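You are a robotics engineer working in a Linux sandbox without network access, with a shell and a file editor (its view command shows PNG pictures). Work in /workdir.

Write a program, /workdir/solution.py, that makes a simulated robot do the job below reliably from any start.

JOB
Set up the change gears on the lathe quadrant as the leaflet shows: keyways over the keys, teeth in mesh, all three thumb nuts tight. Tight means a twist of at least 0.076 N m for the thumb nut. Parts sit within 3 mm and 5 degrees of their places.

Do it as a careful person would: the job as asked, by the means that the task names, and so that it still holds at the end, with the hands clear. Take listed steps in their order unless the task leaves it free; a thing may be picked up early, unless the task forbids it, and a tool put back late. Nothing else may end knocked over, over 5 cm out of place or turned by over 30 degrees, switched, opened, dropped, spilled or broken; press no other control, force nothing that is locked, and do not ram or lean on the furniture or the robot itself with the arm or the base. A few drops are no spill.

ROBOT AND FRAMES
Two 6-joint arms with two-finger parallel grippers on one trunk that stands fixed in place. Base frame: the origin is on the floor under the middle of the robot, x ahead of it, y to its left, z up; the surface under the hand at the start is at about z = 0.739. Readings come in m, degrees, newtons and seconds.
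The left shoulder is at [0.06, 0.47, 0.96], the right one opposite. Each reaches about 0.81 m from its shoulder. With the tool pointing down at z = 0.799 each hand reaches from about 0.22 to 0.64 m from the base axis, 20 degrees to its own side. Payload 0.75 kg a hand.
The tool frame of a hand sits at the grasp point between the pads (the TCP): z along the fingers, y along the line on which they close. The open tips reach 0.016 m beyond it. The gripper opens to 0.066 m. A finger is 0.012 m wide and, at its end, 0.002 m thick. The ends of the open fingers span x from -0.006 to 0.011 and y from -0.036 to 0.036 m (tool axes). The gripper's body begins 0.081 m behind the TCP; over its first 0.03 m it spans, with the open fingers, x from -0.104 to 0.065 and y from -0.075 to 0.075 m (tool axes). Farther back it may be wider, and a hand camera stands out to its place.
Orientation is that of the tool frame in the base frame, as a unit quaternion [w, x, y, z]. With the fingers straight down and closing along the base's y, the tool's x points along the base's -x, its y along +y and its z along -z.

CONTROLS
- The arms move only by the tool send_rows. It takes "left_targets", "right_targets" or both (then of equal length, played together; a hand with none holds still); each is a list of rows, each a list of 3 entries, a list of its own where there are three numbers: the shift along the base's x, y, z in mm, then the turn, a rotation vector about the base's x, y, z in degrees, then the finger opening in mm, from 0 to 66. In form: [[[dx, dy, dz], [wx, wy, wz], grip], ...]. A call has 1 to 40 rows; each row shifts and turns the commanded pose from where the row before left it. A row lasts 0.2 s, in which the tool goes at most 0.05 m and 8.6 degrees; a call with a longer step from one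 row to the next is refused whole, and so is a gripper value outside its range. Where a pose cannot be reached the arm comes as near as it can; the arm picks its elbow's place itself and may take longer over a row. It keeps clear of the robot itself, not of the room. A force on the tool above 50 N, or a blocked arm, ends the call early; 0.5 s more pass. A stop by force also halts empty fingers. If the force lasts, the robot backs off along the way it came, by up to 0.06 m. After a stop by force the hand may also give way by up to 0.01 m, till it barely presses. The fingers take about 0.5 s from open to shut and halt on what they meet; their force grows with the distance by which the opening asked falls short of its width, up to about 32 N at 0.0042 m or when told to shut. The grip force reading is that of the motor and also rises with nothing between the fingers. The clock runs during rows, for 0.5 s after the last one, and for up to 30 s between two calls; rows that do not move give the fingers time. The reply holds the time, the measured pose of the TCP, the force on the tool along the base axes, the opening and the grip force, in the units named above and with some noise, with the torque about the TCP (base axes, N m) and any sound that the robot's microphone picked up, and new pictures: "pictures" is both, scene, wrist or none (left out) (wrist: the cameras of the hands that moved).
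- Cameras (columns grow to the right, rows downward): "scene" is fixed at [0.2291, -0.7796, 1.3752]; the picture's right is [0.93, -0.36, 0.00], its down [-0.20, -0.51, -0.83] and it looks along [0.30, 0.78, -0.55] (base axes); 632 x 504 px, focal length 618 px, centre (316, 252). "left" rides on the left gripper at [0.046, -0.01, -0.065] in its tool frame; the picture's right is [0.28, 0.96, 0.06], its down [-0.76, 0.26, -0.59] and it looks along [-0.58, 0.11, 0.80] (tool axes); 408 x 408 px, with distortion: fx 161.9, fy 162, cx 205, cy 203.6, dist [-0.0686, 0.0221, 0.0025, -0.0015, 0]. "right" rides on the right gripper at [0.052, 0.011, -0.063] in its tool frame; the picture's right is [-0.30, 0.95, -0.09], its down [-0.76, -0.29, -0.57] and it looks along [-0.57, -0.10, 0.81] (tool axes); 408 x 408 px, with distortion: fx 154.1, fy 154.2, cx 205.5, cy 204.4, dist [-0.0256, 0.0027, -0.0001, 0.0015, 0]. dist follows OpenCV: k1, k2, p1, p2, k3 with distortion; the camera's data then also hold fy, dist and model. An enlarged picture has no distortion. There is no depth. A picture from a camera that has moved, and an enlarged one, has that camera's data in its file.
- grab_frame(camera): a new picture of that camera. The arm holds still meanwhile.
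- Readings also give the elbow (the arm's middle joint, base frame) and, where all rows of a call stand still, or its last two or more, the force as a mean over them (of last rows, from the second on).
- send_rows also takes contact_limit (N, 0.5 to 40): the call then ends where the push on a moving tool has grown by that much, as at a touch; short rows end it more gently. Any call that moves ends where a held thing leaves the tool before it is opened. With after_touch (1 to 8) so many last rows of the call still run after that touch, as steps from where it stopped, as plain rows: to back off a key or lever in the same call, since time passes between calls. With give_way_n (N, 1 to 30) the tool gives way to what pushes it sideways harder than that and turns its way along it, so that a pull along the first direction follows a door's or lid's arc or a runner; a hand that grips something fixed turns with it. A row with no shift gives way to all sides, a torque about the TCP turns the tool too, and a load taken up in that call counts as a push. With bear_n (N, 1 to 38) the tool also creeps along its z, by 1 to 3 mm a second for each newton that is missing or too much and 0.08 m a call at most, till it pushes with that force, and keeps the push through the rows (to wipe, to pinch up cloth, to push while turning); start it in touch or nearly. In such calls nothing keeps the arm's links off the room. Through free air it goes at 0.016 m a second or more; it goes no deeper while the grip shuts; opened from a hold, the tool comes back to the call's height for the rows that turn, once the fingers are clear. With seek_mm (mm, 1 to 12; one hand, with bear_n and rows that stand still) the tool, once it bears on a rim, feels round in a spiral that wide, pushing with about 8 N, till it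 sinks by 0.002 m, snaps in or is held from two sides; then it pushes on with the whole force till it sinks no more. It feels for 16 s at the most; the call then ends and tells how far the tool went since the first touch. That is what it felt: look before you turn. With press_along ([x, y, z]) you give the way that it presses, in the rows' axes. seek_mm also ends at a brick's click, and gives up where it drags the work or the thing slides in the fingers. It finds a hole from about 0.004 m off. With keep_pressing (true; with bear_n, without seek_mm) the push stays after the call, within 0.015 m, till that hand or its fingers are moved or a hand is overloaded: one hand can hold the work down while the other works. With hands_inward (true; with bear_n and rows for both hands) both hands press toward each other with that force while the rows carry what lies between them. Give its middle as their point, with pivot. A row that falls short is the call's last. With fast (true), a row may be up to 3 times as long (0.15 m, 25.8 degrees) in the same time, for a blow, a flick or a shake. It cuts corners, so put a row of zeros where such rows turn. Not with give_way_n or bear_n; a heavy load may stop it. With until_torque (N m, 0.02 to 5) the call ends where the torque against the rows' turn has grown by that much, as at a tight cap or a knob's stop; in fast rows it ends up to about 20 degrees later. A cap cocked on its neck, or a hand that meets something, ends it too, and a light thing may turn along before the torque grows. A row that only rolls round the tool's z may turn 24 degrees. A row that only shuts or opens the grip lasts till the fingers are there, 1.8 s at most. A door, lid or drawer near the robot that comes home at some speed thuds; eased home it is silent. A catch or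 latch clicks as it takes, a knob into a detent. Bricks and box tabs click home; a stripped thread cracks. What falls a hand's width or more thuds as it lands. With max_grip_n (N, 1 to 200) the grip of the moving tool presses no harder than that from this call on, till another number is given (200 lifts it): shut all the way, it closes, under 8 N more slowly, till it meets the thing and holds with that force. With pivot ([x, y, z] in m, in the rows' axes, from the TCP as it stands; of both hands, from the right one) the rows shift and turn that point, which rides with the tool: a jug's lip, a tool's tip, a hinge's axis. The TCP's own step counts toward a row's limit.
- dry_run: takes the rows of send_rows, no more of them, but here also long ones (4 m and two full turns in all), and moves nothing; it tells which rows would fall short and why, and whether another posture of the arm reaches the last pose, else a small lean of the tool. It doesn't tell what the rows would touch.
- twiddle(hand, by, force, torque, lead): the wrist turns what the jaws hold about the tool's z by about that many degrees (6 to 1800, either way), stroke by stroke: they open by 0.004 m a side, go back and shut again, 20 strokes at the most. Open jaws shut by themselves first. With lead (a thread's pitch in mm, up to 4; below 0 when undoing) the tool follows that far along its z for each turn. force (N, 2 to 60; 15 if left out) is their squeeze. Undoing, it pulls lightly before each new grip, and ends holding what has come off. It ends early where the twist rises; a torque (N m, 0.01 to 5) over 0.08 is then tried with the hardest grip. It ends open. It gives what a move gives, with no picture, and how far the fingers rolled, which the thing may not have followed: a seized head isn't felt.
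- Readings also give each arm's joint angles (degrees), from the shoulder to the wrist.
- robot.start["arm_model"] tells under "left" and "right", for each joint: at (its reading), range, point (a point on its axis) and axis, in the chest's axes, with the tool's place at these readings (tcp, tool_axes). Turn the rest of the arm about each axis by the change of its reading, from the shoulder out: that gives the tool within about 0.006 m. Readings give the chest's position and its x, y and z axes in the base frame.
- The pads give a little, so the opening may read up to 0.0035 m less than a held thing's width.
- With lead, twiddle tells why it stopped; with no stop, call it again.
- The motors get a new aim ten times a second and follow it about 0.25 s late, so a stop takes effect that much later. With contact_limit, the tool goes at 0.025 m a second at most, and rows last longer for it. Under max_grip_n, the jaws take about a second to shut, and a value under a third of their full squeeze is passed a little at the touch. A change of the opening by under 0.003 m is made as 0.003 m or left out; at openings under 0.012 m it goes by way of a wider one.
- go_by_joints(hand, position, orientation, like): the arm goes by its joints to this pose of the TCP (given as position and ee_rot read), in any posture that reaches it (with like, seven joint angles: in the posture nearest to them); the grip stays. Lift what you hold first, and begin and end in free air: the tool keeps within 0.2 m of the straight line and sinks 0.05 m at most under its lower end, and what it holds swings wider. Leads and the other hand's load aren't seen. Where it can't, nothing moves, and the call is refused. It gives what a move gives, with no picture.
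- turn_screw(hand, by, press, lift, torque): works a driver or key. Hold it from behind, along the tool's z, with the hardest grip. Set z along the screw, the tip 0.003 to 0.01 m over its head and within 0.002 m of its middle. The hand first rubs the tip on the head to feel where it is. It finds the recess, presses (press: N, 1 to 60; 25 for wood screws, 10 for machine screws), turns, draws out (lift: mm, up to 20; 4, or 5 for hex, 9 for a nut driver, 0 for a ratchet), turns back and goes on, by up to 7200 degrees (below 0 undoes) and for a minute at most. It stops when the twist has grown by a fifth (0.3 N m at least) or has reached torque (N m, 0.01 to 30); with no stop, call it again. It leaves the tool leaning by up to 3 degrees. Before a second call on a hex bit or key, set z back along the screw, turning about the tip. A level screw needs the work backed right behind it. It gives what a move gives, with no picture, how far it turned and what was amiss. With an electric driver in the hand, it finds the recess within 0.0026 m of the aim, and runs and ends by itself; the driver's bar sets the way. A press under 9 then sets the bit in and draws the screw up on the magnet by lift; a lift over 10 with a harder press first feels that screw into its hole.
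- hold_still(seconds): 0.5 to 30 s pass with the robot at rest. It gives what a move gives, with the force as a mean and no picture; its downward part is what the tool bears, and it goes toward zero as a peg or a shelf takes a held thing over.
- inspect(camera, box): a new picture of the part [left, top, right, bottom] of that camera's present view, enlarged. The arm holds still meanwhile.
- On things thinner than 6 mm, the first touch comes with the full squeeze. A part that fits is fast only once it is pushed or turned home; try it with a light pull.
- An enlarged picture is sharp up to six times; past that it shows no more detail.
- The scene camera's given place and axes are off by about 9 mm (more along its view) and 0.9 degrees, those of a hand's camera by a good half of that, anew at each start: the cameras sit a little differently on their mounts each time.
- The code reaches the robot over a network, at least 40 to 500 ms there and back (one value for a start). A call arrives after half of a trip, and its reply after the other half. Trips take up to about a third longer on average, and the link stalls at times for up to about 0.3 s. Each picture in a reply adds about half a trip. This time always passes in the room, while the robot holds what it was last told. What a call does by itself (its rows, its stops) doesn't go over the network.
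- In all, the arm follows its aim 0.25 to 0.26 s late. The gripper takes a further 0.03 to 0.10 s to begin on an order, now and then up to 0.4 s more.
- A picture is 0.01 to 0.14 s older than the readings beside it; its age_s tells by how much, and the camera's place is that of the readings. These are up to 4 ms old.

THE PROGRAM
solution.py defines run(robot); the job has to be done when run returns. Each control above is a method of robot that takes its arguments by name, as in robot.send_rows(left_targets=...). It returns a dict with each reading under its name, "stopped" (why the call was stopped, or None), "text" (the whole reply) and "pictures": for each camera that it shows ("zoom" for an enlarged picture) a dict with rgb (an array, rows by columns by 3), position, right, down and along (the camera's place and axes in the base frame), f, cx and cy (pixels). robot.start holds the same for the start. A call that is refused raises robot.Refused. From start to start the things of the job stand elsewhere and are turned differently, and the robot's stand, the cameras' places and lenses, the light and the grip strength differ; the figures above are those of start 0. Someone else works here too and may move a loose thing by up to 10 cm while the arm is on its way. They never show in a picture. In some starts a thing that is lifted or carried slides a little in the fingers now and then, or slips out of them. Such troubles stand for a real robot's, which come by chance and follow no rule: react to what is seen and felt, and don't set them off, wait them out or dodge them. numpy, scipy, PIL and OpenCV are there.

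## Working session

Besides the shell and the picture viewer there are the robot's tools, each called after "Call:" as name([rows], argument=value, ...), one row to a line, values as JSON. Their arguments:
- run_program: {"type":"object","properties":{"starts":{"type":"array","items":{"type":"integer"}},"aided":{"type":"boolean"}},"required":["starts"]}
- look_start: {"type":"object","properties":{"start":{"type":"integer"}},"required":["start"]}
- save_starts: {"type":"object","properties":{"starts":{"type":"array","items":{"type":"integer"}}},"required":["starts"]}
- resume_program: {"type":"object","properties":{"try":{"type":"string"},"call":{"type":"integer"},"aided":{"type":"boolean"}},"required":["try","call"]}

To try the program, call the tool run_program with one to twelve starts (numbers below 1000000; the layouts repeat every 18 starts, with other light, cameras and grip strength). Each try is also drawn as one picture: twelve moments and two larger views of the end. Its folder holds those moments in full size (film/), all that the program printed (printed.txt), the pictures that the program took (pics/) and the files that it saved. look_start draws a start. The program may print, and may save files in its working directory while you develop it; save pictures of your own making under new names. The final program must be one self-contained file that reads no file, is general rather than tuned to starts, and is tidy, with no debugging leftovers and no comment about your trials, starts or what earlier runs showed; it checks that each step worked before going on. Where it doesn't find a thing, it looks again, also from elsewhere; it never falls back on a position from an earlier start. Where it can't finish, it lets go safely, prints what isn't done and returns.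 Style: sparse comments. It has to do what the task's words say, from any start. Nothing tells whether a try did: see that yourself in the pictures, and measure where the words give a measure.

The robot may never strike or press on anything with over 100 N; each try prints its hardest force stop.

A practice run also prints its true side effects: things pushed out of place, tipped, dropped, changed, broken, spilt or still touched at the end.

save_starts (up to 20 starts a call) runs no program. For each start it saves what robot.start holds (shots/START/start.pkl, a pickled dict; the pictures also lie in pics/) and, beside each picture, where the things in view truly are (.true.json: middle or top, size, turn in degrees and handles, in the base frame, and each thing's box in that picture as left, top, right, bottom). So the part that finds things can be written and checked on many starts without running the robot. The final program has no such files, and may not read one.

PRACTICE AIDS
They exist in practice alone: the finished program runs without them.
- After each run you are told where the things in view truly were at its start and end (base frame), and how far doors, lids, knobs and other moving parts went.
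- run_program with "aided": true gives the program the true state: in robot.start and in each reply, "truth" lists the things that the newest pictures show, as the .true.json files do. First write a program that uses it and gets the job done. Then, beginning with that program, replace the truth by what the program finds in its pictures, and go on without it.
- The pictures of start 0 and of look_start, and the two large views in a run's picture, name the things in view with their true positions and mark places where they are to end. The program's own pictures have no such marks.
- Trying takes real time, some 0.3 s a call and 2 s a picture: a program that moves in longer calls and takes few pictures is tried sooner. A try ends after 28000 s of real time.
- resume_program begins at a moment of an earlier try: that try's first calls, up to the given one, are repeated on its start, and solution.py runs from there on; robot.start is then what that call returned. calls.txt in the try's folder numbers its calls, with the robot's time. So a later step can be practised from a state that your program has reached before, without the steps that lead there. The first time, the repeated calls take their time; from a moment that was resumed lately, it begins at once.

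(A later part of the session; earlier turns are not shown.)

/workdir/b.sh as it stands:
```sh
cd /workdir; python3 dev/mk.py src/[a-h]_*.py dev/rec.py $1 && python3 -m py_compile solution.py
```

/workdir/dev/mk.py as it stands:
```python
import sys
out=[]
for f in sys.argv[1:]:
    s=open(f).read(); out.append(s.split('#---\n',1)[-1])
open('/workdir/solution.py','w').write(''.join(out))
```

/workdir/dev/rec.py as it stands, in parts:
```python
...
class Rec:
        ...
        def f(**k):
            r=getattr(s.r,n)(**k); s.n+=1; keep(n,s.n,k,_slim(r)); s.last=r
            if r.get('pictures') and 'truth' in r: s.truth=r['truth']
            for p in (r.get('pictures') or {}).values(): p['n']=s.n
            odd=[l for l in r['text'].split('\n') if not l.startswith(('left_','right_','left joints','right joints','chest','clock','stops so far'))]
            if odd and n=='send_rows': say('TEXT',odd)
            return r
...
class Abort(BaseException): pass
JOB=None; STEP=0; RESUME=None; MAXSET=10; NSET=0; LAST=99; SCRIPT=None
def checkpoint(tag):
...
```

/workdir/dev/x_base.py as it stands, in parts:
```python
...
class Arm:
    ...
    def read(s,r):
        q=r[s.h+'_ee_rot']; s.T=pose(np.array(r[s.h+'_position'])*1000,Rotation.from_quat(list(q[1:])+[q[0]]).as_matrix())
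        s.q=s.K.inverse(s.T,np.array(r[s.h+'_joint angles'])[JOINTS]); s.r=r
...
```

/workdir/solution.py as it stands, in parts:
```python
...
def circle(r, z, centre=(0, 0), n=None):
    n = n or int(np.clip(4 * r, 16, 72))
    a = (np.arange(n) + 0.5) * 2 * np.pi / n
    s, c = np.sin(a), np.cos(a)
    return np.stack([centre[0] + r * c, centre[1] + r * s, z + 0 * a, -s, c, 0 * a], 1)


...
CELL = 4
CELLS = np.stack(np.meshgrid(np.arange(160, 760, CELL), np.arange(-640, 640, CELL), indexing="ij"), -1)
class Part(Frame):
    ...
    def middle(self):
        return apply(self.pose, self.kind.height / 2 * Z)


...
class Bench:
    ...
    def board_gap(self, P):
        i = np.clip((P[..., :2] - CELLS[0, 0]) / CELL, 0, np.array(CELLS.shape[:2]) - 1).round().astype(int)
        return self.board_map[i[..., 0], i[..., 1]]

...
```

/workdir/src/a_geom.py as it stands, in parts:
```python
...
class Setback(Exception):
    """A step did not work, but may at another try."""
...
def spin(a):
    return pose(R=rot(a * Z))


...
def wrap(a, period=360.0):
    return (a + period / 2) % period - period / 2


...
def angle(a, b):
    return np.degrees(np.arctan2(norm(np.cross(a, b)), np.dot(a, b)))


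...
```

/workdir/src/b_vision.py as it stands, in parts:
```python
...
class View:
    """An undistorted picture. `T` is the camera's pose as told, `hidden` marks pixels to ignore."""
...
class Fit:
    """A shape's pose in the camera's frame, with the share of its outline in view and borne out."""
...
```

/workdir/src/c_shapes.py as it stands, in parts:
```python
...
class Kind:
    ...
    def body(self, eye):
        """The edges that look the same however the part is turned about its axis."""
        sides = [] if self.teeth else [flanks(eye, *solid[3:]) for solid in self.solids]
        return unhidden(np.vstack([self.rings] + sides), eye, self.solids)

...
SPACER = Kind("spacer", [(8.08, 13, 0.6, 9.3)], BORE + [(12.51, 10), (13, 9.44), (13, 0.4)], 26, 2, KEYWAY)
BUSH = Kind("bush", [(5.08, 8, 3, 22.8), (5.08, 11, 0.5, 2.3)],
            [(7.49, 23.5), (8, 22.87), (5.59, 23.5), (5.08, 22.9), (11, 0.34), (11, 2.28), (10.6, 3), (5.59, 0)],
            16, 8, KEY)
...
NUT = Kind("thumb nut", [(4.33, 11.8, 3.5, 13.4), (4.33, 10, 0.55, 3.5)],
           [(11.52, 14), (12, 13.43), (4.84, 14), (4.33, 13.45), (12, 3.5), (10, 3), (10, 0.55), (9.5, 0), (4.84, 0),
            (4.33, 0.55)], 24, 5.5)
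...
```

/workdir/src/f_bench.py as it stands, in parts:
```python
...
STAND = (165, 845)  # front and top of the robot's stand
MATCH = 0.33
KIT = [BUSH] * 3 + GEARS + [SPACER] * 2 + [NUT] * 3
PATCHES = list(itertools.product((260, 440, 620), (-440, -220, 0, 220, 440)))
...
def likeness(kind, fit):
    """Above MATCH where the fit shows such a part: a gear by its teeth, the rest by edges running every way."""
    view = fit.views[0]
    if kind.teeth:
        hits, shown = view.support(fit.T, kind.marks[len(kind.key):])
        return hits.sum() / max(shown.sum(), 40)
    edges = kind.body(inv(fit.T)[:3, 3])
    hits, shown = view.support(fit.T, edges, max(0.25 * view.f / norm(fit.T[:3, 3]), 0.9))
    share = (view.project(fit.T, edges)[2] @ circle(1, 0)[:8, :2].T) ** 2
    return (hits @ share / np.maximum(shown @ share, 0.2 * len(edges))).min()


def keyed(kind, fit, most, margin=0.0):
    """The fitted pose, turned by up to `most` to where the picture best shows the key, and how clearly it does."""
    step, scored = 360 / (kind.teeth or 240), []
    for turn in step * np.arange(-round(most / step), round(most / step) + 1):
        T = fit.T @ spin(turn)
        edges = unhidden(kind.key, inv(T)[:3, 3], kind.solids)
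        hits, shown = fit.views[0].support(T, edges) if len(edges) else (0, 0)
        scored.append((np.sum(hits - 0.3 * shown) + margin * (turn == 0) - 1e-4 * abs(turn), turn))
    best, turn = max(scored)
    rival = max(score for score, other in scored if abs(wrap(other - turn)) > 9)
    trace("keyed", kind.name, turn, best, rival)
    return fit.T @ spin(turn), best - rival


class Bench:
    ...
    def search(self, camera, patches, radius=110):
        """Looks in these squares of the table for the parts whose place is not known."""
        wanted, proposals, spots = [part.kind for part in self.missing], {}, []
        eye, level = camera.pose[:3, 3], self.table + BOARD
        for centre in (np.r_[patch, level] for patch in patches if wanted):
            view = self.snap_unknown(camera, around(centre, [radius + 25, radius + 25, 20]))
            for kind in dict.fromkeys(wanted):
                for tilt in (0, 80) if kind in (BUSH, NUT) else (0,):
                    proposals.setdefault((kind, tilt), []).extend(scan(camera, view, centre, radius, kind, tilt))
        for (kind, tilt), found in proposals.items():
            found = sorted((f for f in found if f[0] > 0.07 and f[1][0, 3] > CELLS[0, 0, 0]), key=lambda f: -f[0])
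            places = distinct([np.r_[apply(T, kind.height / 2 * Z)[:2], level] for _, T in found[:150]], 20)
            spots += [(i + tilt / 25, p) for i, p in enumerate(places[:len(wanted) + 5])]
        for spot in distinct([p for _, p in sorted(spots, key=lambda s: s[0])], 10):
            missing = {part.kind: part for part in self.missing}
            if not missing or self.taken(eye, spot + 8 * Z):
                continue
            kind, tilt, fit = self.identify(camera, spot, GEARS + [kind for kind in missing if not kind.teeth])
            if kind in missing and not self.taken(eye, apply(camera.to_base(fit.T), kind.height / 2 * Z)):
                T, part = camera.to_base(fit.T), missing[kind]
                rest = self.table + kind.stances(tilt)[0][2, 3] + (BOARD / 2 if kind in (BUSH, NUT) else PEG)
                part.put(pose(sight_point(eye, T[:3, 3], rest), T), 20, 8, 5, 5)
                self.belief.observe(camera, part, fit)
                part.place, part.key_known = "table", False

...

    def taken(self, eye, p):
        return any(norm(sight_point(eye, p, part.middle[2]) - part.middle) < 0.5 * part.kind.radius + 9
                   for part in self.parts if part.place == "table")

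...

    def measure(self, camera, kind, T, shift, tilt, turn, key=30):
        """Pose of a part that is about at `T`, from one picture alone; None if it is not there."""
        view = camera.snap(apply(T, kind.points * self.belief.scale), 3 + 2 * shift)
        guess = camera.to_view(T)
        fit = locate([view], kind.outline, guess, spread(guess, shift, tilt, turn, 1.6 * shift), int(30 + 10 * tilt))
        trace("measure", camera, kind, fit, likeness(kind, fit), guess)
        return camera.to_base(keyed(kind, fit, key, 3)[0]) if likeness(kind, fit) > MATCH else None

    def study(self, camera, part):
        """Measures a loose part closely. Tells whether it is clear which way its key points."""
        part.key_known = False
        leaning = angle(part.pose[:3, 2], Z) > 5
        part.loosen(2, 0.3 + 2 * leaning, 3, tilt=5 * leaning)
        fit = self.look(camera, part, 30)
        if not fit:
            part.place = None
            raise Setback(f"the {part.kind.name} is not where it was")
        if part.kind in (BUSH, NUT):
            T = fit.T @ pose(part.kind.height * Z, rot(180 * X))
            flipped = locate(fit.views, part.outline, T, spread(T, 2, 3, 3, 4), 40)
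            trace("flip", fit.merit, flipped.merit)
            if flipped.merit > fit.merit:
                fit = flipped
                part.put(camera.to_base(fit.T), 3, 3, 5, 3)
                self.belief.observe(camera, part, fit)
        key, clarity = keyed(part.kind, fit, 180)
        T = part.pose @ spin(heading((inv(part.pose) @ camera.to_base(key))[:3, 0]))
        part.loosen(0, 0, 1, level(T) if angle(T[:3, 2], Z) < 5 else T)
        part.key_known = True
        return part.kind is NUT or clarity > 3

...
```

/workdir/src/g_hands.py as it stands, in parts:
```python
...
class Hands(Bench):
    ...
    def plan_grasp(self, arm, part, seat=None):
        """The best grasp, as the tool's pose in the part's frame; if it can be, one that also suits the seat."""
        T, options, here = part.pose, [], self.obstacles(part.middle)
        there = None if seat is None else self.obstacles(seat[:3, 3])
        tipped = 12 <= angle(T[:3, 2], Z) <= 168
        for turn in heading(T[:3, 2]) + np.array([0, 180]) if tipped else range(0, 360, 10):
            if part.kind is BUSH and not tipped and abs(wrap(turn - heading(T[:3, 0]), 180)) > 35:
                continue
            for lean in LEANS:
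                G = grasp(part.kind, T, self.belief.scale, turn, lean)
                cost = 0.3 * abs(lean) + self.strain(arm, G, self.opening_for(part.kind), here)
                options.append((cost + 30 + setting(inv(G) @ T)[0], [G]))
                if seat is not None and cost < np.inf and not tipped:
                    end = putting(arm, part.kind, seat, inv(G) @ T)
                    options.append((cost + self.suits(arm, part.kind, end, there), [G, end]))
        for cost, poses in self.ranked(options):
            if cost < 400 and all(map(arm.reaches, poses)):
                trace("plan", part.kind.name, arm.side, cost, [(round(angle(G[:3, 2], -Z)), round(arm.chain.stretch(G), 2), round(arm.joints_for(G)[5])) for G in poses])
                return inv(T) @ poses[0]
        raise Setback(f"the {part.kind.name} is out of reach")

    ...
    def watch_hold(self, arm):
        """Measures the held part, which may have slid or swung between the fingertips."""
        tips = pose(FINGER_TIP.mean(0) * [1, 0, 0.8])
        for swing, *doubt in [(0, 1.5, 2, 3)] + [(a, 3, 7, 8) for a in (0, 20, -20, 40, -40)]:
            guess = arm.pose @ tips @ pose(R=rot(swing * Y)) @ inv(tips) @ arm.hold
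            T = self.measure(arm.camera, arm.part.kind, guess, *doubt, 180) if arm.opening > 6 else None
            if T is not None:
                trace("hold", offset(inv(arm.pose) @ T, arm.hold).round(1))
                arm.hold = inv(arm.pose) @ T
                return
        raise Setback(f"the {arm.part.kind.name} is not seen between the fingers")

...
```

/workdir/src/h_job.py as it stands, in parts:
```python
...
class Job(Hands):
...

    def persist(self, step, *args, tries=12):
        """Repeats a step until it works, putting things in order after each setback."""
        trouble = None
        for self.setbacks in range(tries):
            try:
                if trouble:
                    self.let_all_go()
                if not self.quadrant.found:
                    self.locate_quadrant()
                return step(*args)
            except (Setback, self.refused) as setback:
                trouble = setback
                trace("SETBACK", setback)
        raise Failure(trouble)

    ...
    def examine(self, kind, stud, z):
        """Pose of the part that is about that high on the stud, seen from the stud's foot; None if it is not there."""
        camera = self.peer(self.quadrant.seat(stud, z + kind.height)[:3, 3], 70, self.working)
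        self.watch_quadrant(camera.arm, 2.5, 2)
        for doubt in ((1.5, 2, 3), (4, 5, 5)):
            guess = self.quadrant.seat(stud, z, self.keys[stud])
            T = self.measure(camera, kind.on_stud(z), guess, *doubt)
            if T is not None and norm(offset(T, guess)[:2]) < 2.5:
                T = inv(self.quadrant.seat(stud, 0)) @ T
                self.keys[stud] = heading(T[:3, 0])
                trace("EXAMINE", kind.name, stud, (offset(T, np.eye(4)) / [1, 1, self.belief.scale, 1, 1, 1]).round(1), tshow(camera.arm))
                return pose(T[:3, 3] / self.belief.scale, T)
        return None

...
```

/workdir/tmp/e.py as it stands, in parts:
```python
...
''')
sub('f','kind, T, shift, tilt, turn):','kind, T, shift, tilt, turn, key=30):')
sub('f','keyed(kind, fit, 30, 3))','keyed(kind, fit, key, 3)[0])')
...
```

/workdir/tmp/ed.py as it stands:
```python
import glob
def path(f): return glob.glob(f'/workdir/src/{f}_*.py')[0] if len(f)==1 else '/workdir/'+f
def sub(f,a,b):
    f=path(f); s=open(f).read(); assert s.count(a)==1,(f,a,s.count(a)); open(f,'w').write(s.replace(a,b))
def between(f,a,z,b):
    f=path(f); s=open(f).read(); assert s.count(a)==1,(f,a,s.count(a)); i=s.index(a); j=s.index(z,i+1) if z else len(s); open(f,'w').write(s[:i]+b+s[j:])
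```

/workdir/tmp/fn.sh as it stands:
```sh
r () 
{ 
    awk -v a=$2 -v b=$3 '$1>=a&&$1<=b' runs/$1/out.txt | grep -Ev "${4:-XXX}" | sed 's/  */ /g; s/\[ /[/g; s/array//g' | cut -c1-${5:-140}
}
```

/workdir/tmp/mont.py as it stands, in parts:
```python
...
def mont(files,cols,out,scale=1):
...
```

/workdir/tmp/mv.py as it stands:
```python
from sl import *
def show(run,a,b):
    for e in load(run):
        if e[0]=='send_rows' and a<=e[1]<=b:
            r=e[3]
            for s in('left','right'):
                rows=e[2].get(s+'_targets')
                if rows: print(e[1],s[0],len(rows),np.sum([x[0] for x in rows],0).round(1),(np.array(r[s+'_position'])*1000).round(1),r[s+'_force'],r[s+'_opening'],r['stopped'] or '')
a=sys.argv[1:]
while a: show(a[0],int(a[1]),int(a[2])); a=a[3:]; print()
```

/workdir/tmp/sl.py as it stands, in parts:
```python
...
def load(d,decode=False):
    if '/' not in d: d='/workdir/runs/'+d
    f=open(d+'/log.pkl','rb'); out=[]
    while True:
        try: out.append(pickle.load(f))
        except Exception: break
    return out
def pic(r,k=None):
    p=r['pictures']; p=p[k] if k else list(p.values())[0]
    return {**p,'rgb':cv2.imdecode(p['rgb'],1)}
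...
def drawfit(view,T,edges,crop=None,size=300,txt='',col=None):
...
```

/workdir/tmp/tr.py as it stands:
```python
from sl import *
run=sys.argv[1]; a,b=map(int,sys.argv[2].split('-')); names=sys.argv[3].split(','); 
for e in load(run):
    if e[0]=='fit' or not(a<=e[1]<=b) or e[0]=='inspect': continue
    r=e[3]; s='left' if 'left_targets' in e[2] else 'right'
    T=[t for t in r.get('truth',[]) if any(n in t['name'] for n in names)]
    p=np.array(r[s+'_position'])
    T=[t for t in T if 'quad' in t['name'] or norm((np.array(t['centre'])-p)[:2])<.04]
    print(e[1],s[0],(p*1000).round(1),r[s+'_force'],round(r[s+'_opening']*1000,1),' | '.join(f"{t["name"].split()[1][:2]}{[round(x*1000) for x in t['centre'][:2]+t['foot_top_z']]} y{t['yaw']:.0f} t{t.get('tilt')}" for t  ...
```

View /workdir/tmp/a.png

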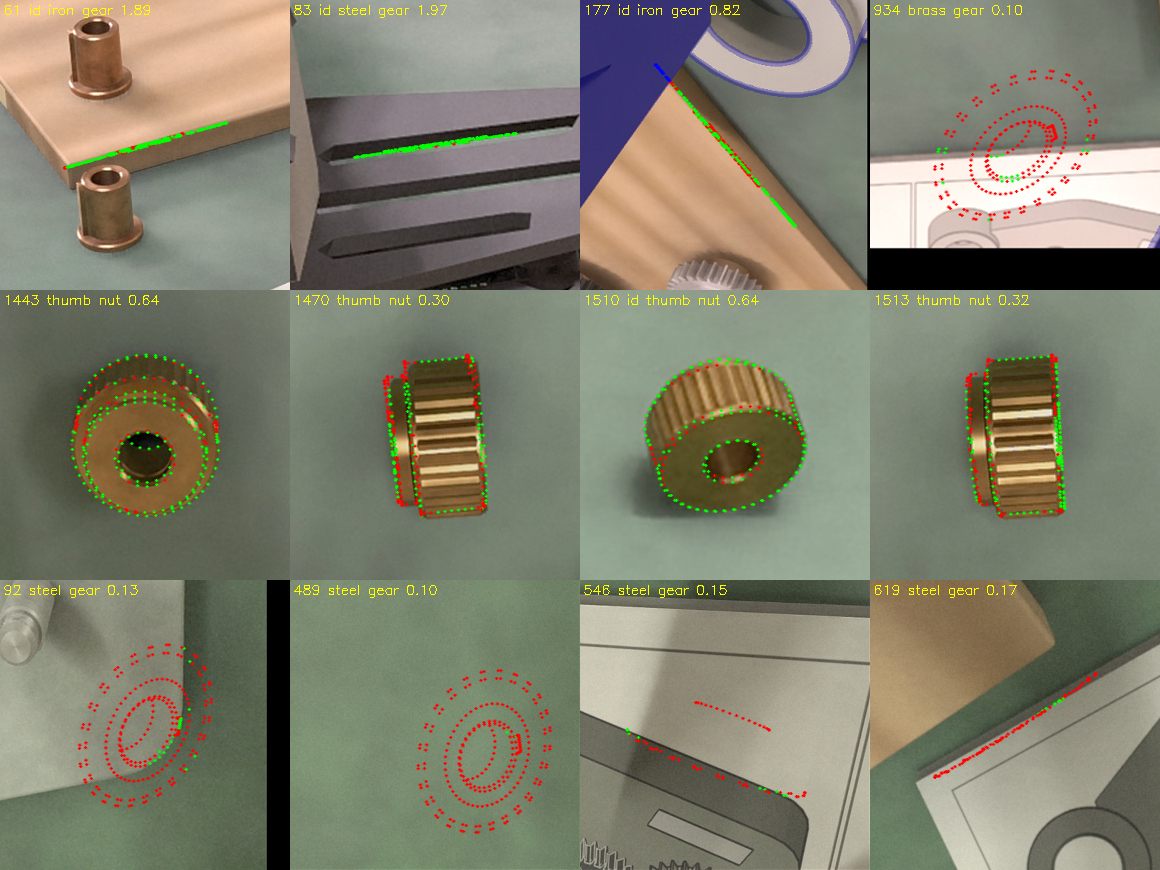

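```bash
cd /workdir/tmp; cat fake.py | head -30; cat > ck.py <<'E'
import os,sys,types,pickle
def loadck(run,n):
    src=open('/workdir/solution.py').read(); cwd=os.getcwd(); os.makedirs('/tmp/ck',exist_ok=True); os.chdir('/tmp/ck')
    m=types.ModuleType('solution'); sys.modules['solution']=m; exec(compile(src,'/workdir/solution.py','exec'),m.__dict__); os.chdir(cwd)
    class R: Refused=KeyError; n=0; truth=[]; last={}
    m.RB=R; m.say=print
    class U(m._U):
        def find_class(s,mod,name):
            return getattr(m,name) if hasattr(m,name) and not mod.startswith(('numpy','scipy','builtins','copyreg')) else super().find_class(mod,name)
    return m,U(open(f'/workdir/runs/{run}/ck{n}.pkl','rb')).load()[0]
E
cat > t.py <<'E'
from ck import *
m,J=loadck('044_start29',237); globals().update(m.__dict__)
for p in J.parts: print(p.kind.name,p.middle.round(),J.board_gap(p.middle).round())
print(J.table)
im=np.uint8((J.board_map<0)*120); im=cv2.cvtColor(im,cv2.COLOR_GRAY2BGR)
for p in J.parts: i=((p.middle[:2]-CELLS[0,0])/CELL).round().astype(int); cv2.circle(im,(int(i[1]),int(i[0])),3,(0,255,255),1)
im=cv2.resize(im[::-1,::-1],None,fx=2,fy=2)
s=cv2.imread('/workdir/shots/29/pics/000_scene.png'); s=cv2.resize(s,(640,510))[100:400]
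cv2.imwrite('a.png',np.hstack([im,s]))
E
python3 t.py
```

```text
from sl import *
import os,builtins,time; os.chdir('/workdir')
from stats import truth
builtins.trace=lambda *a: print(*[f'{x:.2f}' if isinstance(x,float) else x for x in a],end=' | ')
from h_job import *
class FR:
    Refused=KeyError
    def __init__(s,n): s.start=pickle.load(open(f'shots/{n}/start.pkl','rb'))
def fake(n):
    j=Job(FR(n)); T=truth(n); q=[t for t in T if 'quad' in t['name']][0]
    j.belief.x[0]=q['size'][0]/.2218-1
    j.quadrant.put(raised(tpose(q),1.5),1,1,1); j.home=j.quadrant.pose
    for t in T:
        if t['name'] in KINDS:
            p=next(p for p in j.missing if p.kind is KINDS[t['name']]); p.put(tpose(t),1,1,1); p.place='table'
    free=np.ones(CELLS.shape[:2],np.uint8)
    for t in T:
        if 'board' in t['name']:
            P=apply(inv(tpose(t)),np.dstack([CELLS,0*CELLS[...,0]]))[...,:2]; free[(abs(P)<np.array(t['size'][:2])*500).all(-1)]=0
    o,i=(cv2.distanceTransform(m,cv2.DIST_L2,5) for m in (free,1-free)); j.board_map=CELL*(o-i)
    return j
bush [457. 315. 767.] -46.0
bush [394. 154. 760.] 67.0
bush [449. 269. 763.] -50.0
iron gear [605. 313. 778.] -65.0
steel gear [ 635. -226.  766.] -55.0
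brass gear [598. 102. 776.] 61.0
fibre gear [411. 167. 777.] 47.0
spacer [744. -22. 775.] 148.0
spacer [ 572. -290.  769.] -104.0
thumb nut [ 494. -397.  763.] -14.0
thumb nut [ 507. -253.  762.] -55.0
thumb nut [ 420. -306.  756.] 30.0
743.915683944312
```

View /workdir/tmp/a.png

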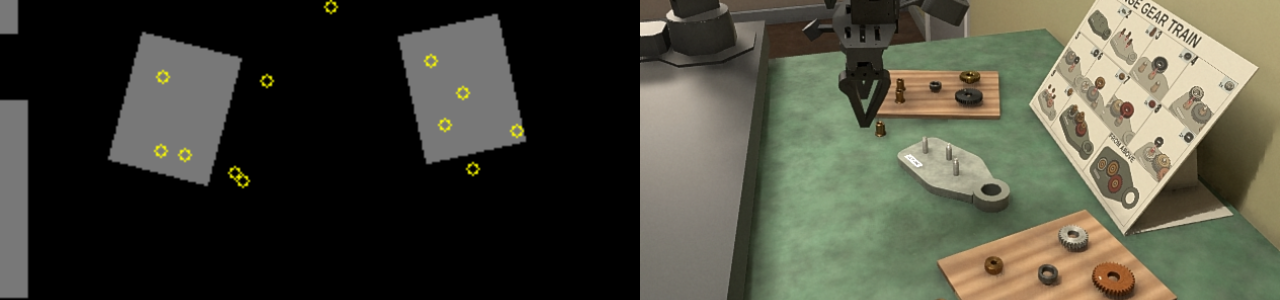

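```bash
cd /workdir/tmp && python3 - <<'E'
from ed import *
sub('f','''        return hits.sum() / max(shown.sum(), 40)''','''        return hits.sum() / max(shown.sum(), 40) * (angle(fit.T[:3, 2], -fit.T[:3, 3]) < 72)''')
sub('f','0.2 * len(edges))).min()','0.1 * len(edges))).min()')
sub('f','''            found = sorted((f for f in found if f[0] > 0.07 and f[1][0, 3] > CELLS[0, 0, 0]), key=lambda f: -f[0])''','''            found = sorted((f for f in found if f[0] > 0.07 and self.within_reach(f[1][:3, 3])), key=lambda f: -f[0])''')
sub('f','''    def taken(self, eye, p):''','''    def within_reach(self, p):
        return p[0] > STAND[0] - 15 and any(norm((p - arm.chain.shoulder)[:2]) < REACH for arm in self.arms)

    def taken(self, eye, p):''')
sub('f','MATCH = 0.33\n','REACH = 735\nMATCH = 0.33\n')
sub('g','''        raise Setback(f"the {part.kind.name} is out of reach")''','''        for other in self.parts:
            if other.place == "table" and norm(other.middle - part.middle) < 60:
                other.place = None
        raise Setback(f"the {part.kind.name} is out of reach")''')
E
cd ..; . tmp/fn.sh; r 044_start27 120 300 'lower|look|close_in|TEXT|measure|hold \[' 150 | sed 's/\[(\[0.*//' | head -36; echo; r 044_start31 690 704 'lower' 170;  grep -B4 'force on the tool' runs/044_start34/out.txt | cut -c1-170; r 044_start25 1062 1090 'lower' 150
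```

```text
131 hold on left 17.52 9 9 50.00 -70.00 0.92
131 hold on right 17.72 9 9 35.00 120.00 0.92
158 carry (([0., 0., -2.]), [5.7, -3.6, -4.2], 9.2) (([-0., -0., -2.]), [12.6, 6.7, -4.9], 13.9) 
159 carry (([2., 1., -3.]), [13.6, -7.5, -0.1], 9.2) (([5., -2., -1.]), [14.4, 7.6, -4.7], 13.9) 
162 hold on left 10.75 7 7 35.00 -80.00 0.91
162 hold on right 17.54 7 7 35.00 120.00 0.84
192 carry (([0., -0., -2.]), [16.2, -12.5, -6.1], 9.2) (([-0., 0., -2.]), [3.8, 2.5, -5.3], 14.1) 
193 carry (([1., 1., -3.]), [13.8, -10.2, -6.6], 9.2) (([4., -0., 0.]), [12.4, 6.9, -6.4], 13.9) 
194 carry (([2., 4., -4.]), [12.9, -8.6, -8.0], 9.2) (([5., 1., 5.]), [9.9, 5.5, -2.4], 12.3) 
197 hold on left 10.69 4 4 35.00 -80.00 0.79
197 hold on right 17.37 4 4 35.00 120.00 0.73
230 carry (([-1., -1., -2.]), [10.0, -11.1, -7.9], 9.2) (([-1., 0., -2.]), [5.1, 3.9, -8.2], 14.1) 
231 carry (([0., 1., -2.]), [9.6, -8.6, -7.3], 9.2) (([3., -0., 0.]), [8.8, 6.3, -6.5], 13.9) 
232 carry (([1., 4., -4.]), [5.7, -5.5, -10.0], 9.2) (([5., 1., 6.]), [7.7, 5.0, -0.4], 12.3) 
235 hold on left 10.73 2 2 30.00 -90.00 0.74
235 hold on right 18.63 2 2 40.00 120.00 0.63
266 carry (([-1., -0., -2.]), [5.8, -9.1, -9.9], 9.2) (([-0., 0., -2.]), [3.1, 3.9, -8.1], 13.9) 
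267 carry (([3., 3., -2.]), [8.5, -7.6, -6.3], 9.2) (([7., 0., 4.]), [6.8, 4.9, -5.9], 12.4) 
270 hold on left 13.93 1 1 40.01 -90.00 0.66
270 hold on right 20.04 1 1 45.00 120.00 0.58

690 clasp 24.00 25.27
693 measure right thumb nut 0.72 seen 0.78 inn [-0.6 0.8 -0.4 -0.2 0. 0. ] err [2.7 0.9 2. -19. ]
693 hold [0.1 0.9 0.3 0.1 0.2 0. ]
696 measure right thumb nut 0.74 seen 0.78 inn [-0. 0. -0.2 -0.2 -0.1 -0. ] err [1.5 -0.8 -0.2 -19. ]
696 hold [0. 0.1 -0. -0.1 0.2 0.1]
697 look right quadrant 0.58 seen 0.42 inn [0.1 0.1 -0.2 -0.2 0.1 0. ] err [2.6 -0.5 1.8 0.7]
702 TEXT ['stopped in row 1 (right hand): the force on the tool passed its limit at 50 N (the readings are from after the stop); the commanded pose is now the measured on
702 SETBACK stopped in row 1 (right hand): the force on the tool passed its limit at 50 N (the readings are from after the stop); the commanded pose is now the measured o
833 press 25 33.10 [ 0.1 -0.7 -0.5 -0.2  0.  -0.1] F25 q-102 bus 294,45 766 y1 t0|ste 294,46 782 y0 t0
834 press 30 32.32 [ 0.2 -0.7 -0.8 -0.2  0.  -0.1] F29 q-102 bus 294,45 766 y1 t0|ste 294,46 781 y0 t0
835 press 35 30.56 [-0.2 -0.4 -1.8 -0.3 -0.2 -0.1] F30 q-102 bus 294,46 766 y1 t0|ste 294,46 780 y0 t0
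836 press 40 25.69 [-0.1 -0.3 -5.  -0.5 -0.2 -0. ] F30 q-102 bus 294,46 766 y1 t0|ste 294,46 774 y0 t1
837 TEXT ['stopped in row 3 (left hand): the force on the tool passed its limit at 50 N (the readings are from after the stop); the commanded pose is now the measured one
1063 look right quadrant 0.50 seen 0.95 inn [0.8 1.2 -0.1 0.1 0.1 0.2] err [-5.4 0.9 -0.4 -0.2]
1064 measure right thumb nut 0.67 seen 1.00 inn [0.3 -0.1 -1. 0.2 -0.4 -0. ] err [-5. 0.1 -1.4 -36.2]
1072 rolled C 42.11 141.02 0.10 21.50 False F-0 q-64 nut 297,-36 785 y108 t0
1075 look right quadrant 0.48 seen 0.96 inn [-0.8 -2.2 0.2 0.2 0.1 -0.7] err [-5.1 0.8 -0.2 0.1]
1076 measure right thumb nut 0.72 seen 1.00 inn [0.3 -0. -0.9 0.1 -0.4 -0. ] err [-4.9 0.1 -1.3 -107.9]
1079 TEXT ['stopped in row 33 (right hand): the torque grew by the amount asked; the commanded pose is now the measured one']
1079 rolled C 41.19 86.59 -0.11 21.10 True F-0 q-111 nut 296,-37 785 y-79 t0
1080 pull 0.13 0.09 21.10 F0 q-111 nut 296,-37 785 y-82 t0
1081 pull 0.13 0.43 21.10 F0 q-112 nut 297,-37 785 y-82 t0
1084 look right quadrant 0.12 seen 0.94 inn [-1.5 0.7 -0.2 0.1 -0.1 -0.6] err [-12.5 7.4 -0.5 47.5]
1085 look right quadrant 0.17 seen 0.93 inn [23.7 -15.9 0.4 -0. -0.1 -16. ] err [11.4 -8.3 0. 32.1]
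1085 SETBACK the quadrant is not where it was
```

```bash
cd /workdir/tmp; python3 mv.py 044_start31 698 704; cat > qt.py <<'E'
import glob,re,sys
for f in sorted(sum((glob.glob(f'/workdir/runs/{r}_*/out.txt') for r in sys.argv[1:]),[])):
    o={};stud=None
    for l in open(f):
        w=l.split()
        if len(w)>2 and w[1] in('rolled','pull'):
            if w[1]=='rolled': stud=w[2]
            m=re.search(r' q(-?\d+) ',l)
            if m and m[1]!='0': o.setdefault(stud,[]).append((int(m[1]),w[1],w[3]))
    if o: print(f.split('/')[3],*[f"{s}: turned {v[-1][0]-v[0][0]:4d} strokes {sum(x[1]=='rolled' for x in v)} pulls {sum(x[1]=='pull' for x in v):2d} |" for s,v in o.items()])
E
python3 qt.py 043 044
```

```text
698 r 3 [-0.6  0.3 -7.8] [283.7  41.9 821. ] [2.3, 3.3, 1.8] 0.024 
699 r 1 [ 0.7  2.7 14.1] [281.7  41.  819.2] [8.2, 16.2, -2.7] 0.024 
700 r 1 [ 1.7 -0.9 -5.9] [281.7  41.5 819.4] [3.7, 8.2, -1.2] 0.024 
701 r 1 [ -0.5  -2.9 -13.2] [282.   42.1 817.3] [0.4, 2.3, 2.4] 0.024 
702 r 1 [ 0.2  1.  -1.8] [281.3  40.5 817. ] [-4.5, -12.5, 0.6] 0.024 stopped in row 1 (right hand): the force on the tool passed its limit at 50 N (the readings are from after the stop); the commanded pose is now the measured one
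703 r 6 [ 3.6  4.9 57.2] [283.   45.5 858.9] [1.8, 3.1, -3.9] 0.024 

043_start11 A: turned   -1 strokes 6 pulls  7 | B: turned    0 strokes 6 pulls  4 | C: turned   -1 strokes 6 pulls  5 |
043_start20 A: turned    0 strokes 8 pulls  8 | B: turned    0 strokes 8 pulls  5 |
043_start21 A: turned    2 strokes 11 pulls 38 | B: turned    0 strokes 6 pulls  3 | C: turned    0 strokes 6 pulls  6 |
043_start22 A: turned  -50 strokes 9 pulls  8 | B: turned  -12 strokes 6 pulls  4 |
043_start23 A: turned   -1 strokes 6 pulls  3 |
043_start6 A: turned    1 strokes 7 pulls  3 | B: turned   -2 strokes 9 pulls 19 | C: turned   -1 strokes 7 pulls  6 |
043_start9 A: turned    1 strokes 5 pulls  2 | B: turned   -3 strokes 5 pulls  3 | C: turned    0 strokes 5 pulls  2 |
044_start24 A: turned    0 strokes 7 pulls  4 | B: turned    1 strokes 8 pulls  5 | C: turned   -2 strokes 7 pulls  3 |
044_start25 A: turned   -3 strokes 7 pulls  3 | B: turned    1 strokes 7 pulls  2 | C: turned  -52 strokes 8 pulls  6 |
044_start27 A: turned    1 strokes 6 pulls 10 | B: turned   -1 strokes 6 pulls 11 |
044_start28 A: turned    0 strokes 6 pulls  3 | B: turned    0 strokes 6 pulls  2 | C: turned   -1 strokes 6 pulls  3 |
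044_start30 A: turned    0 strokes 8 pulls  2 | B: turned    1 strokes 8 pulls  2 | C: turned   -1 strokes 8 pulls  4 |
044_start31 A: turned    0 strokes 6 pulls  3 | B: turned    1 strokes 6 pulls  3 | C: turned   -1 strokes 6 pulls  2 |
044_start32 A: turned    0 strokes 6 pulls  4 | B: turned    1 strokes 6 pulls  3 | C: turned    0 strokes 6 pulls  4 |
044_start33 A: turned    0 strokes 7 pulls  3 | B: turned    0 strokes 7 pulls  3 | C: turned    0 strokes 7 pulls  2 |
044_start34 A: turned    1 strokes 7 pulls  4 | B: turned    2 strokes 7 pulls  2 | C: turned   -5 strokes 8 pulls  4 |
044_start35 A: turned    0 strokes 7 pulls  5 | B: turned    0 strokes 7 pulls  4 | C: turned   -3 strokes 7 pulls  7 |
```

```bash
cd /workdir; . tmp/fn.sh; tmp/o 044_start30 ' CK [0-9]| plan |SETBACK' | cut -c1-90 | head -50; r 044_start30 1665 1730 'lower|close_in|look (left|right) quad' 150 | grep -v ' id .* 0\.[0-3][0-9] ' | head -30; cd tmp; python3 tr.py 044_start31 700-706 nut quad | cut -c1-200
```

```text
0 CK 0 survey
124 CK 1 draw_near
393 plan bush left 32.07 [(5, 0.92, -1)]
421 plan thumb nut right 30.00 [(0, 0.79, -1)]
478 SETBACK stopped in row 5 (left hand): the held thing left the tool; the commanded pose
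792 CK 2 get_bearings
816 CK 3 mount bush A 16.4
872 plan bush left 0.47 [(0, 0.77, 38), (0, 0.79, -33)]
913 CK 4 mount bush B 16.4
916 plan bush left 0.10 [(0, 0.5, -19), (0, 0.88, 13)]
959 CK 5 mount bush C 16.4
961 plan bush left 4.14 [(0, 0.78, -52), (0, 0.92, 125)]
1001 CK 6 mount iron gear B 19.4
1007 plan iron gear right 36.00 [(20, 0.9, 5)]
1025 SETBACK stopped in row 4 (right hand): the held thing left the tool; the commanded po
1042 plan iron gear right 3.05 [(0, 0.52, -64), (0, 0.88, 114)]
1056 SETBACK stopped in row 8 (right hand): the held thing left the tool; the commanded po
1072 plan iron gear right 3.14 [(0, 0.6, -27), (0, 0.88, 131)]
1139 CK 7 mount steel gear A 19.4
1147 plan steel gear right 36.33 [(20, 0.92, 4)]
1182 plan steel gear right 6.78 [(0, 0.65, 89), (0, 0.93, -36)]
1273 CK 8 mount spacer C 19.4
1279 plan spacer left 3.29 [(0, 0.87, -41), (0, 0.93, -21)]
1339 CK 9 mount brass gear B 29.4
1344 plan brass gear left 17.60 [(5, 0.95, 12), (5, 0.87, -94)]
1381 CK 10 mount fibre gear C 29.4
1389 plan fibre gear left 36.00 [(20, 0.9, 1)]
1423 plan fibre gear left 7.27 [(0, 0.5, -9), (0, 0.93, 92)]
1467 CK 11 mount spacer A 29.4
1473 plan spacer right 5.96 [(0, 0.89, 69), (0, 0.93, -91)]
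1512 CK 12 mount thumb nut A 39.9
1515 plan thumb nut right 3.92 [(0, 0.51, 3), (0, 0.93, -28)]
1674 CK 13 mount thumb nut B 39.9
1678 plan thumb nut right 66.24 [(35, 0.48, -25)]
1682 SETBACK the thumb nut has moved
1697 plan thumb nut right 66.10 [(35, 0.48, -25)]
1717 SETBACK the thumb nut is not seen between the fingers
1730 plan thumb nut right 0.21 [(0, 0.51, 13), (0, 0.88, -28)]
1863 CK 14 mount thumb nut C 39.9
1867 plan thumb nut right 0.19 [(0, 0.77, 7), (0, 0.8, -28)]
2026 CK 15 put_back
1671 pull 0.11 0.31 23.50 F-0 q-84 nut 279,50 776 y-148 t0
1674 CK 13 mount thumb nut B 39.9
1678 look right thumb nut 0.55 seen 1.00 inn [0.6 1.6 -2.6 0.1 -0. 0.1] err [11.4 -4.5 14.5 -161.2]
1678 flip 0.38 0.21
1678 plan thumb nut right 66.24 [(35, 0.48, -25)]
1682 look right thumb nut 0.31 seen 1.00 inn [0.1 1.1 0.1 1.1 -0.2 0.2] err [11.4 -3.4 14.9 172.2]
1682 SETBACK the thumb nut has moved
1694 id right [441. -349. 742.] 0.44 thumb nut 90 [10.8 -5. 16.7 -92.5]
1697 look right thumb nut 0.54 seen 1.00 inn [0.6 0.7 -2.3 0.2 0.1 0.1] err [11.3 -4.2 14.5 -156.2]
1697 flip 0.38 0.20
1697 plan thumb nut right 66.10 [(35, 0.48, -25)]
1701 look right thumb nut 0.39 seen 1.00 inn [0.1 0. -0. -3.2 -0.8 0.4] err [11.4 -4.2 14.8 17.3]
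1705 look right thumb nut 0.41 seen 1.00 inn [-0.1 -0.3 -0.5 -0.1 -0.2 -0.2] err [11.1 -4.6 14.2 21.1]
1709 clasp 23.80 25.37
1712 measure right thumb nut 0.13 seen 0.78 inn [0.1 -0.7 -1. -0. -0.4 -0.1] err [12.5 -2.8 13.6 22.6]
1713 measure right thumb nut 0.13 seen 0.78 inn [0.1 -1. -0.8 -0. -0.4 -0.2] err [12.5 -2.9 13.6 25.5]
1714 measure right thumb nut 0.22 seen 0.88 inn [2.2 2.9 -1.9 1.2 9.7 -2.3] err [14.2 1.4 15.4 82.3]
1715 measure right thumb nut 0.16 seen 0.77 inn [0.4 -1. 2.2 -0.9 -18.9 0.7] err [12.2 -3. 14. -24.4]
1716 measure right thumb nut 0.28 seen 0.77 inn [-2. 1.9 0.3 1.1 2. -0.8] err [8.4 0.5 20.1 88.8]
1717 measure right thumb nut 0.26 seen 0.85 inn [5.5 1.9 -3.5 0.5 -10.2 0.9] err [16.1 0. 5.5 -88. ]
1717 SETBACK the thumb nut is not seen between the fingers
1730 look right thumb nut 0.66 seen 1.00 inn [0.4 -0.7 -1.7 0. 0.2 -0. ] err [4.4 -2.9 -0.2 -89.3]
1730 flip 0.50 0.15
1730 plan thumb nut right 0.21 [(0, 0.51, 13), (0, 0.88, -28)]
700 r [281.7  41.5 819.4] [3.7, 8.2, -1.2] 24.0 nu[279, 49, 800, 815] y86 t1
701 r [282.   42.1 817.3] [0.4, 2.3, 2.4] 24.0 nu[279, 50, 798, 813] y86 t1
702 r [281.3  40.5 817. ] [-4.5, -12.5, 0.6] 24.0 nu[278, 47, 795, 813] y78 t5
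703 r [283.   45.5 858.9] [1.8, 3.1, -3.9] 24.0 nu[281, 52, 837, 855] y78 t7
704 r [283.3  46.9 860.6] [2.8, 5.4, 0.7] 24.0 nu[281, 54, 839, 857] y78 t7
705 r [ 289.6 -271.9  847.1] [5.4, 4.7, -3.4] 24.0 nu[289, -267, 823, 841] y21 t5
706 r [ 288.4 -274.5  776.6] [0.3, 1.9, 3.4] 24.0 nu[288, -269, 752, 769] y21 t5
```

```bash
cd /workdir/tmp && python3 - <<'E'
from ed import *
sub('f','''    return (hits @ share / np.maximum(shown @ share, 0.1 * len(edges))).min()''','''    return min(hits.sum() / max(shown.sum(), 0.4 * len(edges)), *(hits @ share + 2) / (shown @ share + 5.5))''')
E
cat > lk.py <<'E'
from sl import *; from mont import mont
from f_bench import likeness
K={'thumb nut':NUT,'spacer':SPACER,'bush':BUSH}; ims=[]
for run in sys.argv[1:]:
    L=load(run); P={e[1]:e[3] for e in L if e[0]!='fit' and isinstance(e[3],dict) and e[3].get('pictures')}
    for e in L:
        if e[0]!='fit': continue
        f=e[3]; nm=f['name'].replace('id ','')
        if nm not in K or f['score']>.33 or e[1] not in P or nm!=f['name']: continue
        v=View(pic(P[e[1]])); v.hidden=cv2.imdecode(f['hidden'],0); E=K[nm].body(inv(f['T'])[:3,3])
        s=likeness(K[nm],Fit([v],E,f['T'],0))
        print(run[4:],e[1],nm[:3],round(f['score'],2),round(s,2),end=' | ')
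        if s>.27: ims.append(drawfit(v,f['T'],E,1.6,230,f"{e[1]} {f['score']:.2f} {s:.2f}"))
mont(ims[:15],5,'a.png')
E
python3 lk.py 044_start30 044_start27 043_start18 043_start20 043_start21 043_start23 044_start24
```

```text
start30 1682 thu 0.31 0.44 | start30 1712 thu 0.13 0.4 | start30 1713 thu 0.13 0.4 | start30 1714 thu 0.22 0.45 | start30 1715 thu 0.16 0.46 | start30 1716 thu 0.28 0.29 | start30 1717 thu 0.26 0.26 | start27 1470 thu 0.3 0.45 | start27 1513 thu 0.32 0.45 | start27 1555 thu 0.32 0.46 | start27 1597 thu 0.33 0.44 | start18 297 bus 0.2 0.21 | start18 301 bus 0.29 0.29 | start18 868 bus 0.15 0.16 | start20 627 spa 0.25 0.26 | start20 1340 thu 0.24 0.25 | start21 663 bus 0.2 0.25 | start21 664 bus 0.22 0.22 | start24 265 bus 0.03 0.04 | 
```

View /workdir/tmp/a.png

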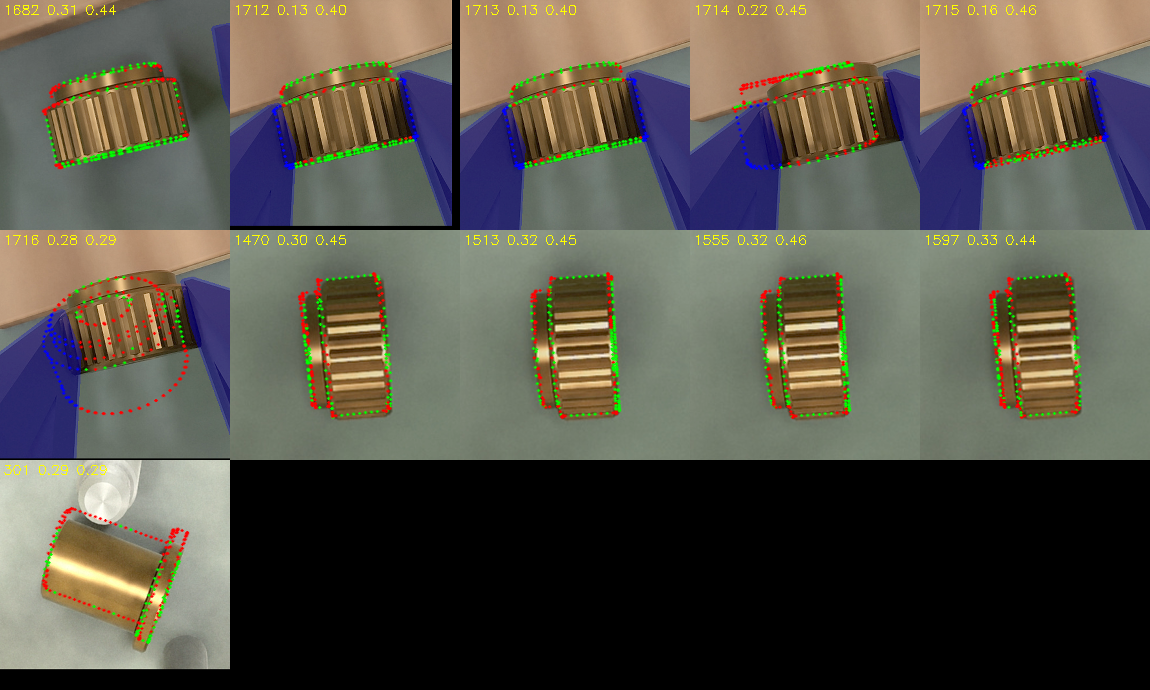

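```bash
cd /workdir; . tmp/fn.sh; for s in 24 26 28; do grep -E ' (EXAMINE|press|thread|CK [6-9]|engaged|coax)' runs/044_start$s/out.txt | sed 's/  */ /g; s/\[ /[/g' | awk '/CK 6/{p=1} p' | python3 -c "
import sys,re
last=None;prev=''
for l in sys.stdin:
    m=re.findall(r'(iro|ste|bra|fib) \S+ \d+ y(-?\d+)',l)
    if m and last and m[-1][0]==last[0] and abs(int(m[-1][1])-int(last[1]))>4: print(prev[:130].rstrip()); print(l[:130].rstrip()); print()
    if m: last=m[-1]; prev=l
" | head -14; done
```

```text
495 EXAMINE steel gear A [0.4 0. 36.2 0.2 -0.3 -0.4] F0 q-73 bus 277,44 753 y-1 t0|ste 277,44 773 y-1 t0
503 press 5 36.32 [-0.2 -0.6 -0.2 -0.4 0. 0.2] F7 q-73 bus 277,44 753 y-6 t0|ste 277,44 773 y-6 t0
```

```bash
cd /workdir; for s in 24 26 28; do tmp/o 044_start$s 'EXAMINE (steel|iron|brass|fibre|bush B)|press|thread (steel|brass)' | sed 's/ bus [0-9,-]* [0-9]*//' | awk '/steel/{p=1} p' | cut -c1-120 | awk '/press/{n++; if(n>1&&!/press (5|42) /) next} {print}' | head -13; echo; done
```

```text
439 thread steel gear A 0 37.20 19.40 F8 q-75 y-2 t0|ste 285,37 785 y-1 t0
443 press 5 36.31 [-0.2 -0.3 -0.8 0.1 -0. -0.2] F7 q-75 y-2 t0|ste 284,37 784 y-1 t0
454 EXAMINE iron gear B [-0.2 -0.5 20.5 0. -0.2 3.2] F0 q-75 y-18 t0|iro 309,1 769 y-17 t0
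458 EXAMINE steel gear A [0. -0. 37. 0.4 0. -0.5] F0 q-75 y-2 t0|ste 284,36 784 y-1 t0
470 press 5 36.78 [-0.1 -0.4 0.4 -0.2 0. 0.4] F10 q-75 y-5 t0|ste 284,36 784 y-4 t0
480 press 42 19.60 [-0.5 -0.1 0. 0.3 0.3 -0. ] F44 q-75 y-5 t0|ste 284,37 769 y-4 t0
487 EXAMINE iron gear B [-0.3 -0.5 20.7 0.1 -0.1 2.7] F0 q-75 y-19 t0|iro 309,1 769 y-18 t0
492 EXAMINE steel gear A [-0.7 -0.3 20.2 0.1 0.2 -4. ] F0 q-75 y-5 t0|ste 284,37 769 y-4 t0
524 press 5 36.61 [0.2 -0.8 -0.7 -0.1 0. -0. ] F8 q-75 y-4 t0|spa 299,-41 784 y-3 t2
545 press 5 36.13 [-0. 0.3 0.3 0.2 0. -0.3] F9 q-75 y-4 t0|spa 299,-41 785 y-3 t0
555 press 42 18.87 [-0. -0.7 -0.1 -0. 0.1 -0.1] F42 q-75 y-4 t0|spa 299,-42 769 y-3 t0
566 EXAMINE bush B [0. -0.6 18.1 -0.1 0.2 -18.2] F0 q-75 y-18 t0|iro 309,1 769 y-17 t0
598 EXAMINE bush B [0. -0.6 17.9 -0.2 0.2 -18.3] F0 q-75 y-18 t0|iro 309,1 769 y-17 t0

755 thread steel gear A 0 40.78 19.40 F6 q-78 y-1 t0|ste 279,48 793 y-1 t1
757 press 5 37.88 [0.1 0.2 -1. 0.3 0. 0. ] F7 q-78 y-2 t0|ste 278,47 791 y-1 t0
768 EXAMINE iron gear B [0.7 -0.5 20.8 0.5 0.7 -0.7] F0 q-78 y-1 t0|iro 303,6 772 y-1 t1
771 EXAMINE steel gear A [0.4 0.3 36.3 0.2 -0.1 0.4] F0 q-78 y-1 t0|ste 278,47 789 y0 t0
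780 press 5 37.20 [0.4 0.8 -0.4 0.2 0.2 0. ] F8 q-78 y-1 t0|ste 278,48 789 y0 t0
790 press 42 20.49 [-1.2 0.5 0. 0.2 0. 0.2] F39 q-78 y-1 t0|ste 278,47 772 y0 t0
797 EXAMINE iron gear B [0.7 -0.1 20.8 0.1 1.1 -2.9] F0 q-78 y46 t0|iro 304,6 772 y47 t1
800 EXAMINE steel gear A [0.8 -0.8 20.3 -0.2 -0.2 7. ] F0 q-78 y-62 t0|ste 277,47 772 y-63 t0
834 press 5 37.34 [0.1 -0.5 -0.8 -0.1 -0.1 -0. ] F8 q-78 y-4 t0|spa 289,-40 790 y-3 t0
854 press 5 37.38 [0.2 1.1 -0.2 0.3 -0.1 -0. ] F8 q-78 y-5 t0|spa 290,-40 790 y-4 t1
864 press 42 19.97 [-0.9 0.4 0. 0.4 -0.1 0. ] F38 q-78 y-5 t0|spa 289,-41 772 y-4 t1
873 EXAMINE bush B [0.2 -0.2 17.4 0.1 0.4 22. ] F0 q-78 y46 t0|iro 304,6 772 y47 t1
932 EXAMINE bush B [-0.4 -0.2 17.1 -0.2 0.4 46.5] F0 q-78 y46 t0|iro 304,6 772 y47 t1

477 thread steel gear A 0 37.61 19.40 F9 q-73 y-2 t0|ste 277,44 774 y-2 t0
481 press 5 36.52 [0.4 -0.1 -1.1 0.1 -0.1 -0.2] F9 q-73 y-2 t0|ste 277,44 773 y-2 t0
492 EXAMINE iron gear B [-0.3 -0.2 20.6 0. -0.2 3.6] F0 q-73 y13 t0|iro 306,5 756 y13 t0
495 EXAMINE steel gear A [0.4 0. 36.2 0.2 -0.3 -0.4] F0 q-73 y-1 t0|ste 277,44 773 y-1 t0
503 press 5 36.32 [-0.2 -0.6 -0.2 -0.4 0. 0.2] F7 q-73 y-6 t0|ste 277,44 773 y-6 t0
514 press 42 19.59 [-0.5 -0. -0. -0.3 -0.1 -0.1] F40 q-73 y-6 t0|ste 277,45 756 y-6 t0
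521 EXAMINE iron gear B [-0.1 -0.2 20.5 0. -0.1 3.6] F0 q-73 y13 t0|iro 306,6 756 y13 t0
524 EXAMINE steel gear A [-0.5 0. 19.9 -0.1 -0. -6.3] F0 q-73 y-6 t0|ste 277,45 756 y-6 t0
557 press 5 38.99 [-0.3 -0.3 0. 0. 0.2 -0.1] F8 q-73 y-4 t0|spa 296,-42 776 y-3 t0
579 press 5 37.13 [0.6 1.6 -0.2 0.6 -0.1 -0.1] F8 q-73 y-1 t0|spa 296,-42 773 y-1 t0
587 press 42 19.95 [-2.1 -3. -9.8 0.2 0. -0.1] F28 q-73 y-1 t0|spa 294,-46 756 y-1 t0
588 press 42 19.76 [-2. -2.9 -0.2 0.2 0. -0.1] F41 q-73 y-1 t0|spa 294,-46 756 y-1 t0
597 EXAMINE bush B [0. -0.5 17.6 0. 0.2 12.7] F0 q-73 y13 t0|iro 304,1 756 y13 t0
```

```bash
cd /workdir/tmp && python3 - <<'E'
from ed import *
sub('f','shift, tilt, turn, key=30):','shift, tilt, turn):')
sub('f','keyed(kind, fit, key, 3)[0]','keyed(kind, fit, 3)[0]')
sub('f','keyed(part.kind, fit, 180)','keyed(part.kind, fit)')
between('f','def keyed','        T = fit.T @ spin(turn)','''def keyed(kind, fit, margin=0.0):
    """The fitted pose, turned to where the picture best shows the key, and how clearly it does."""
    scored = []
    for turn in wrap(np.arange(0, 360, 360 / (kind.teeth or 240))):
''')
sub('g','guess, *doubt, 180)','guess, *doubt)')
sub('h','tries=12','tries=16')
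sub('dev/rec.py','MAXSET=10','MAXSET=20')
E
cd ..; sh b.sh
```

```text
(no output)
```

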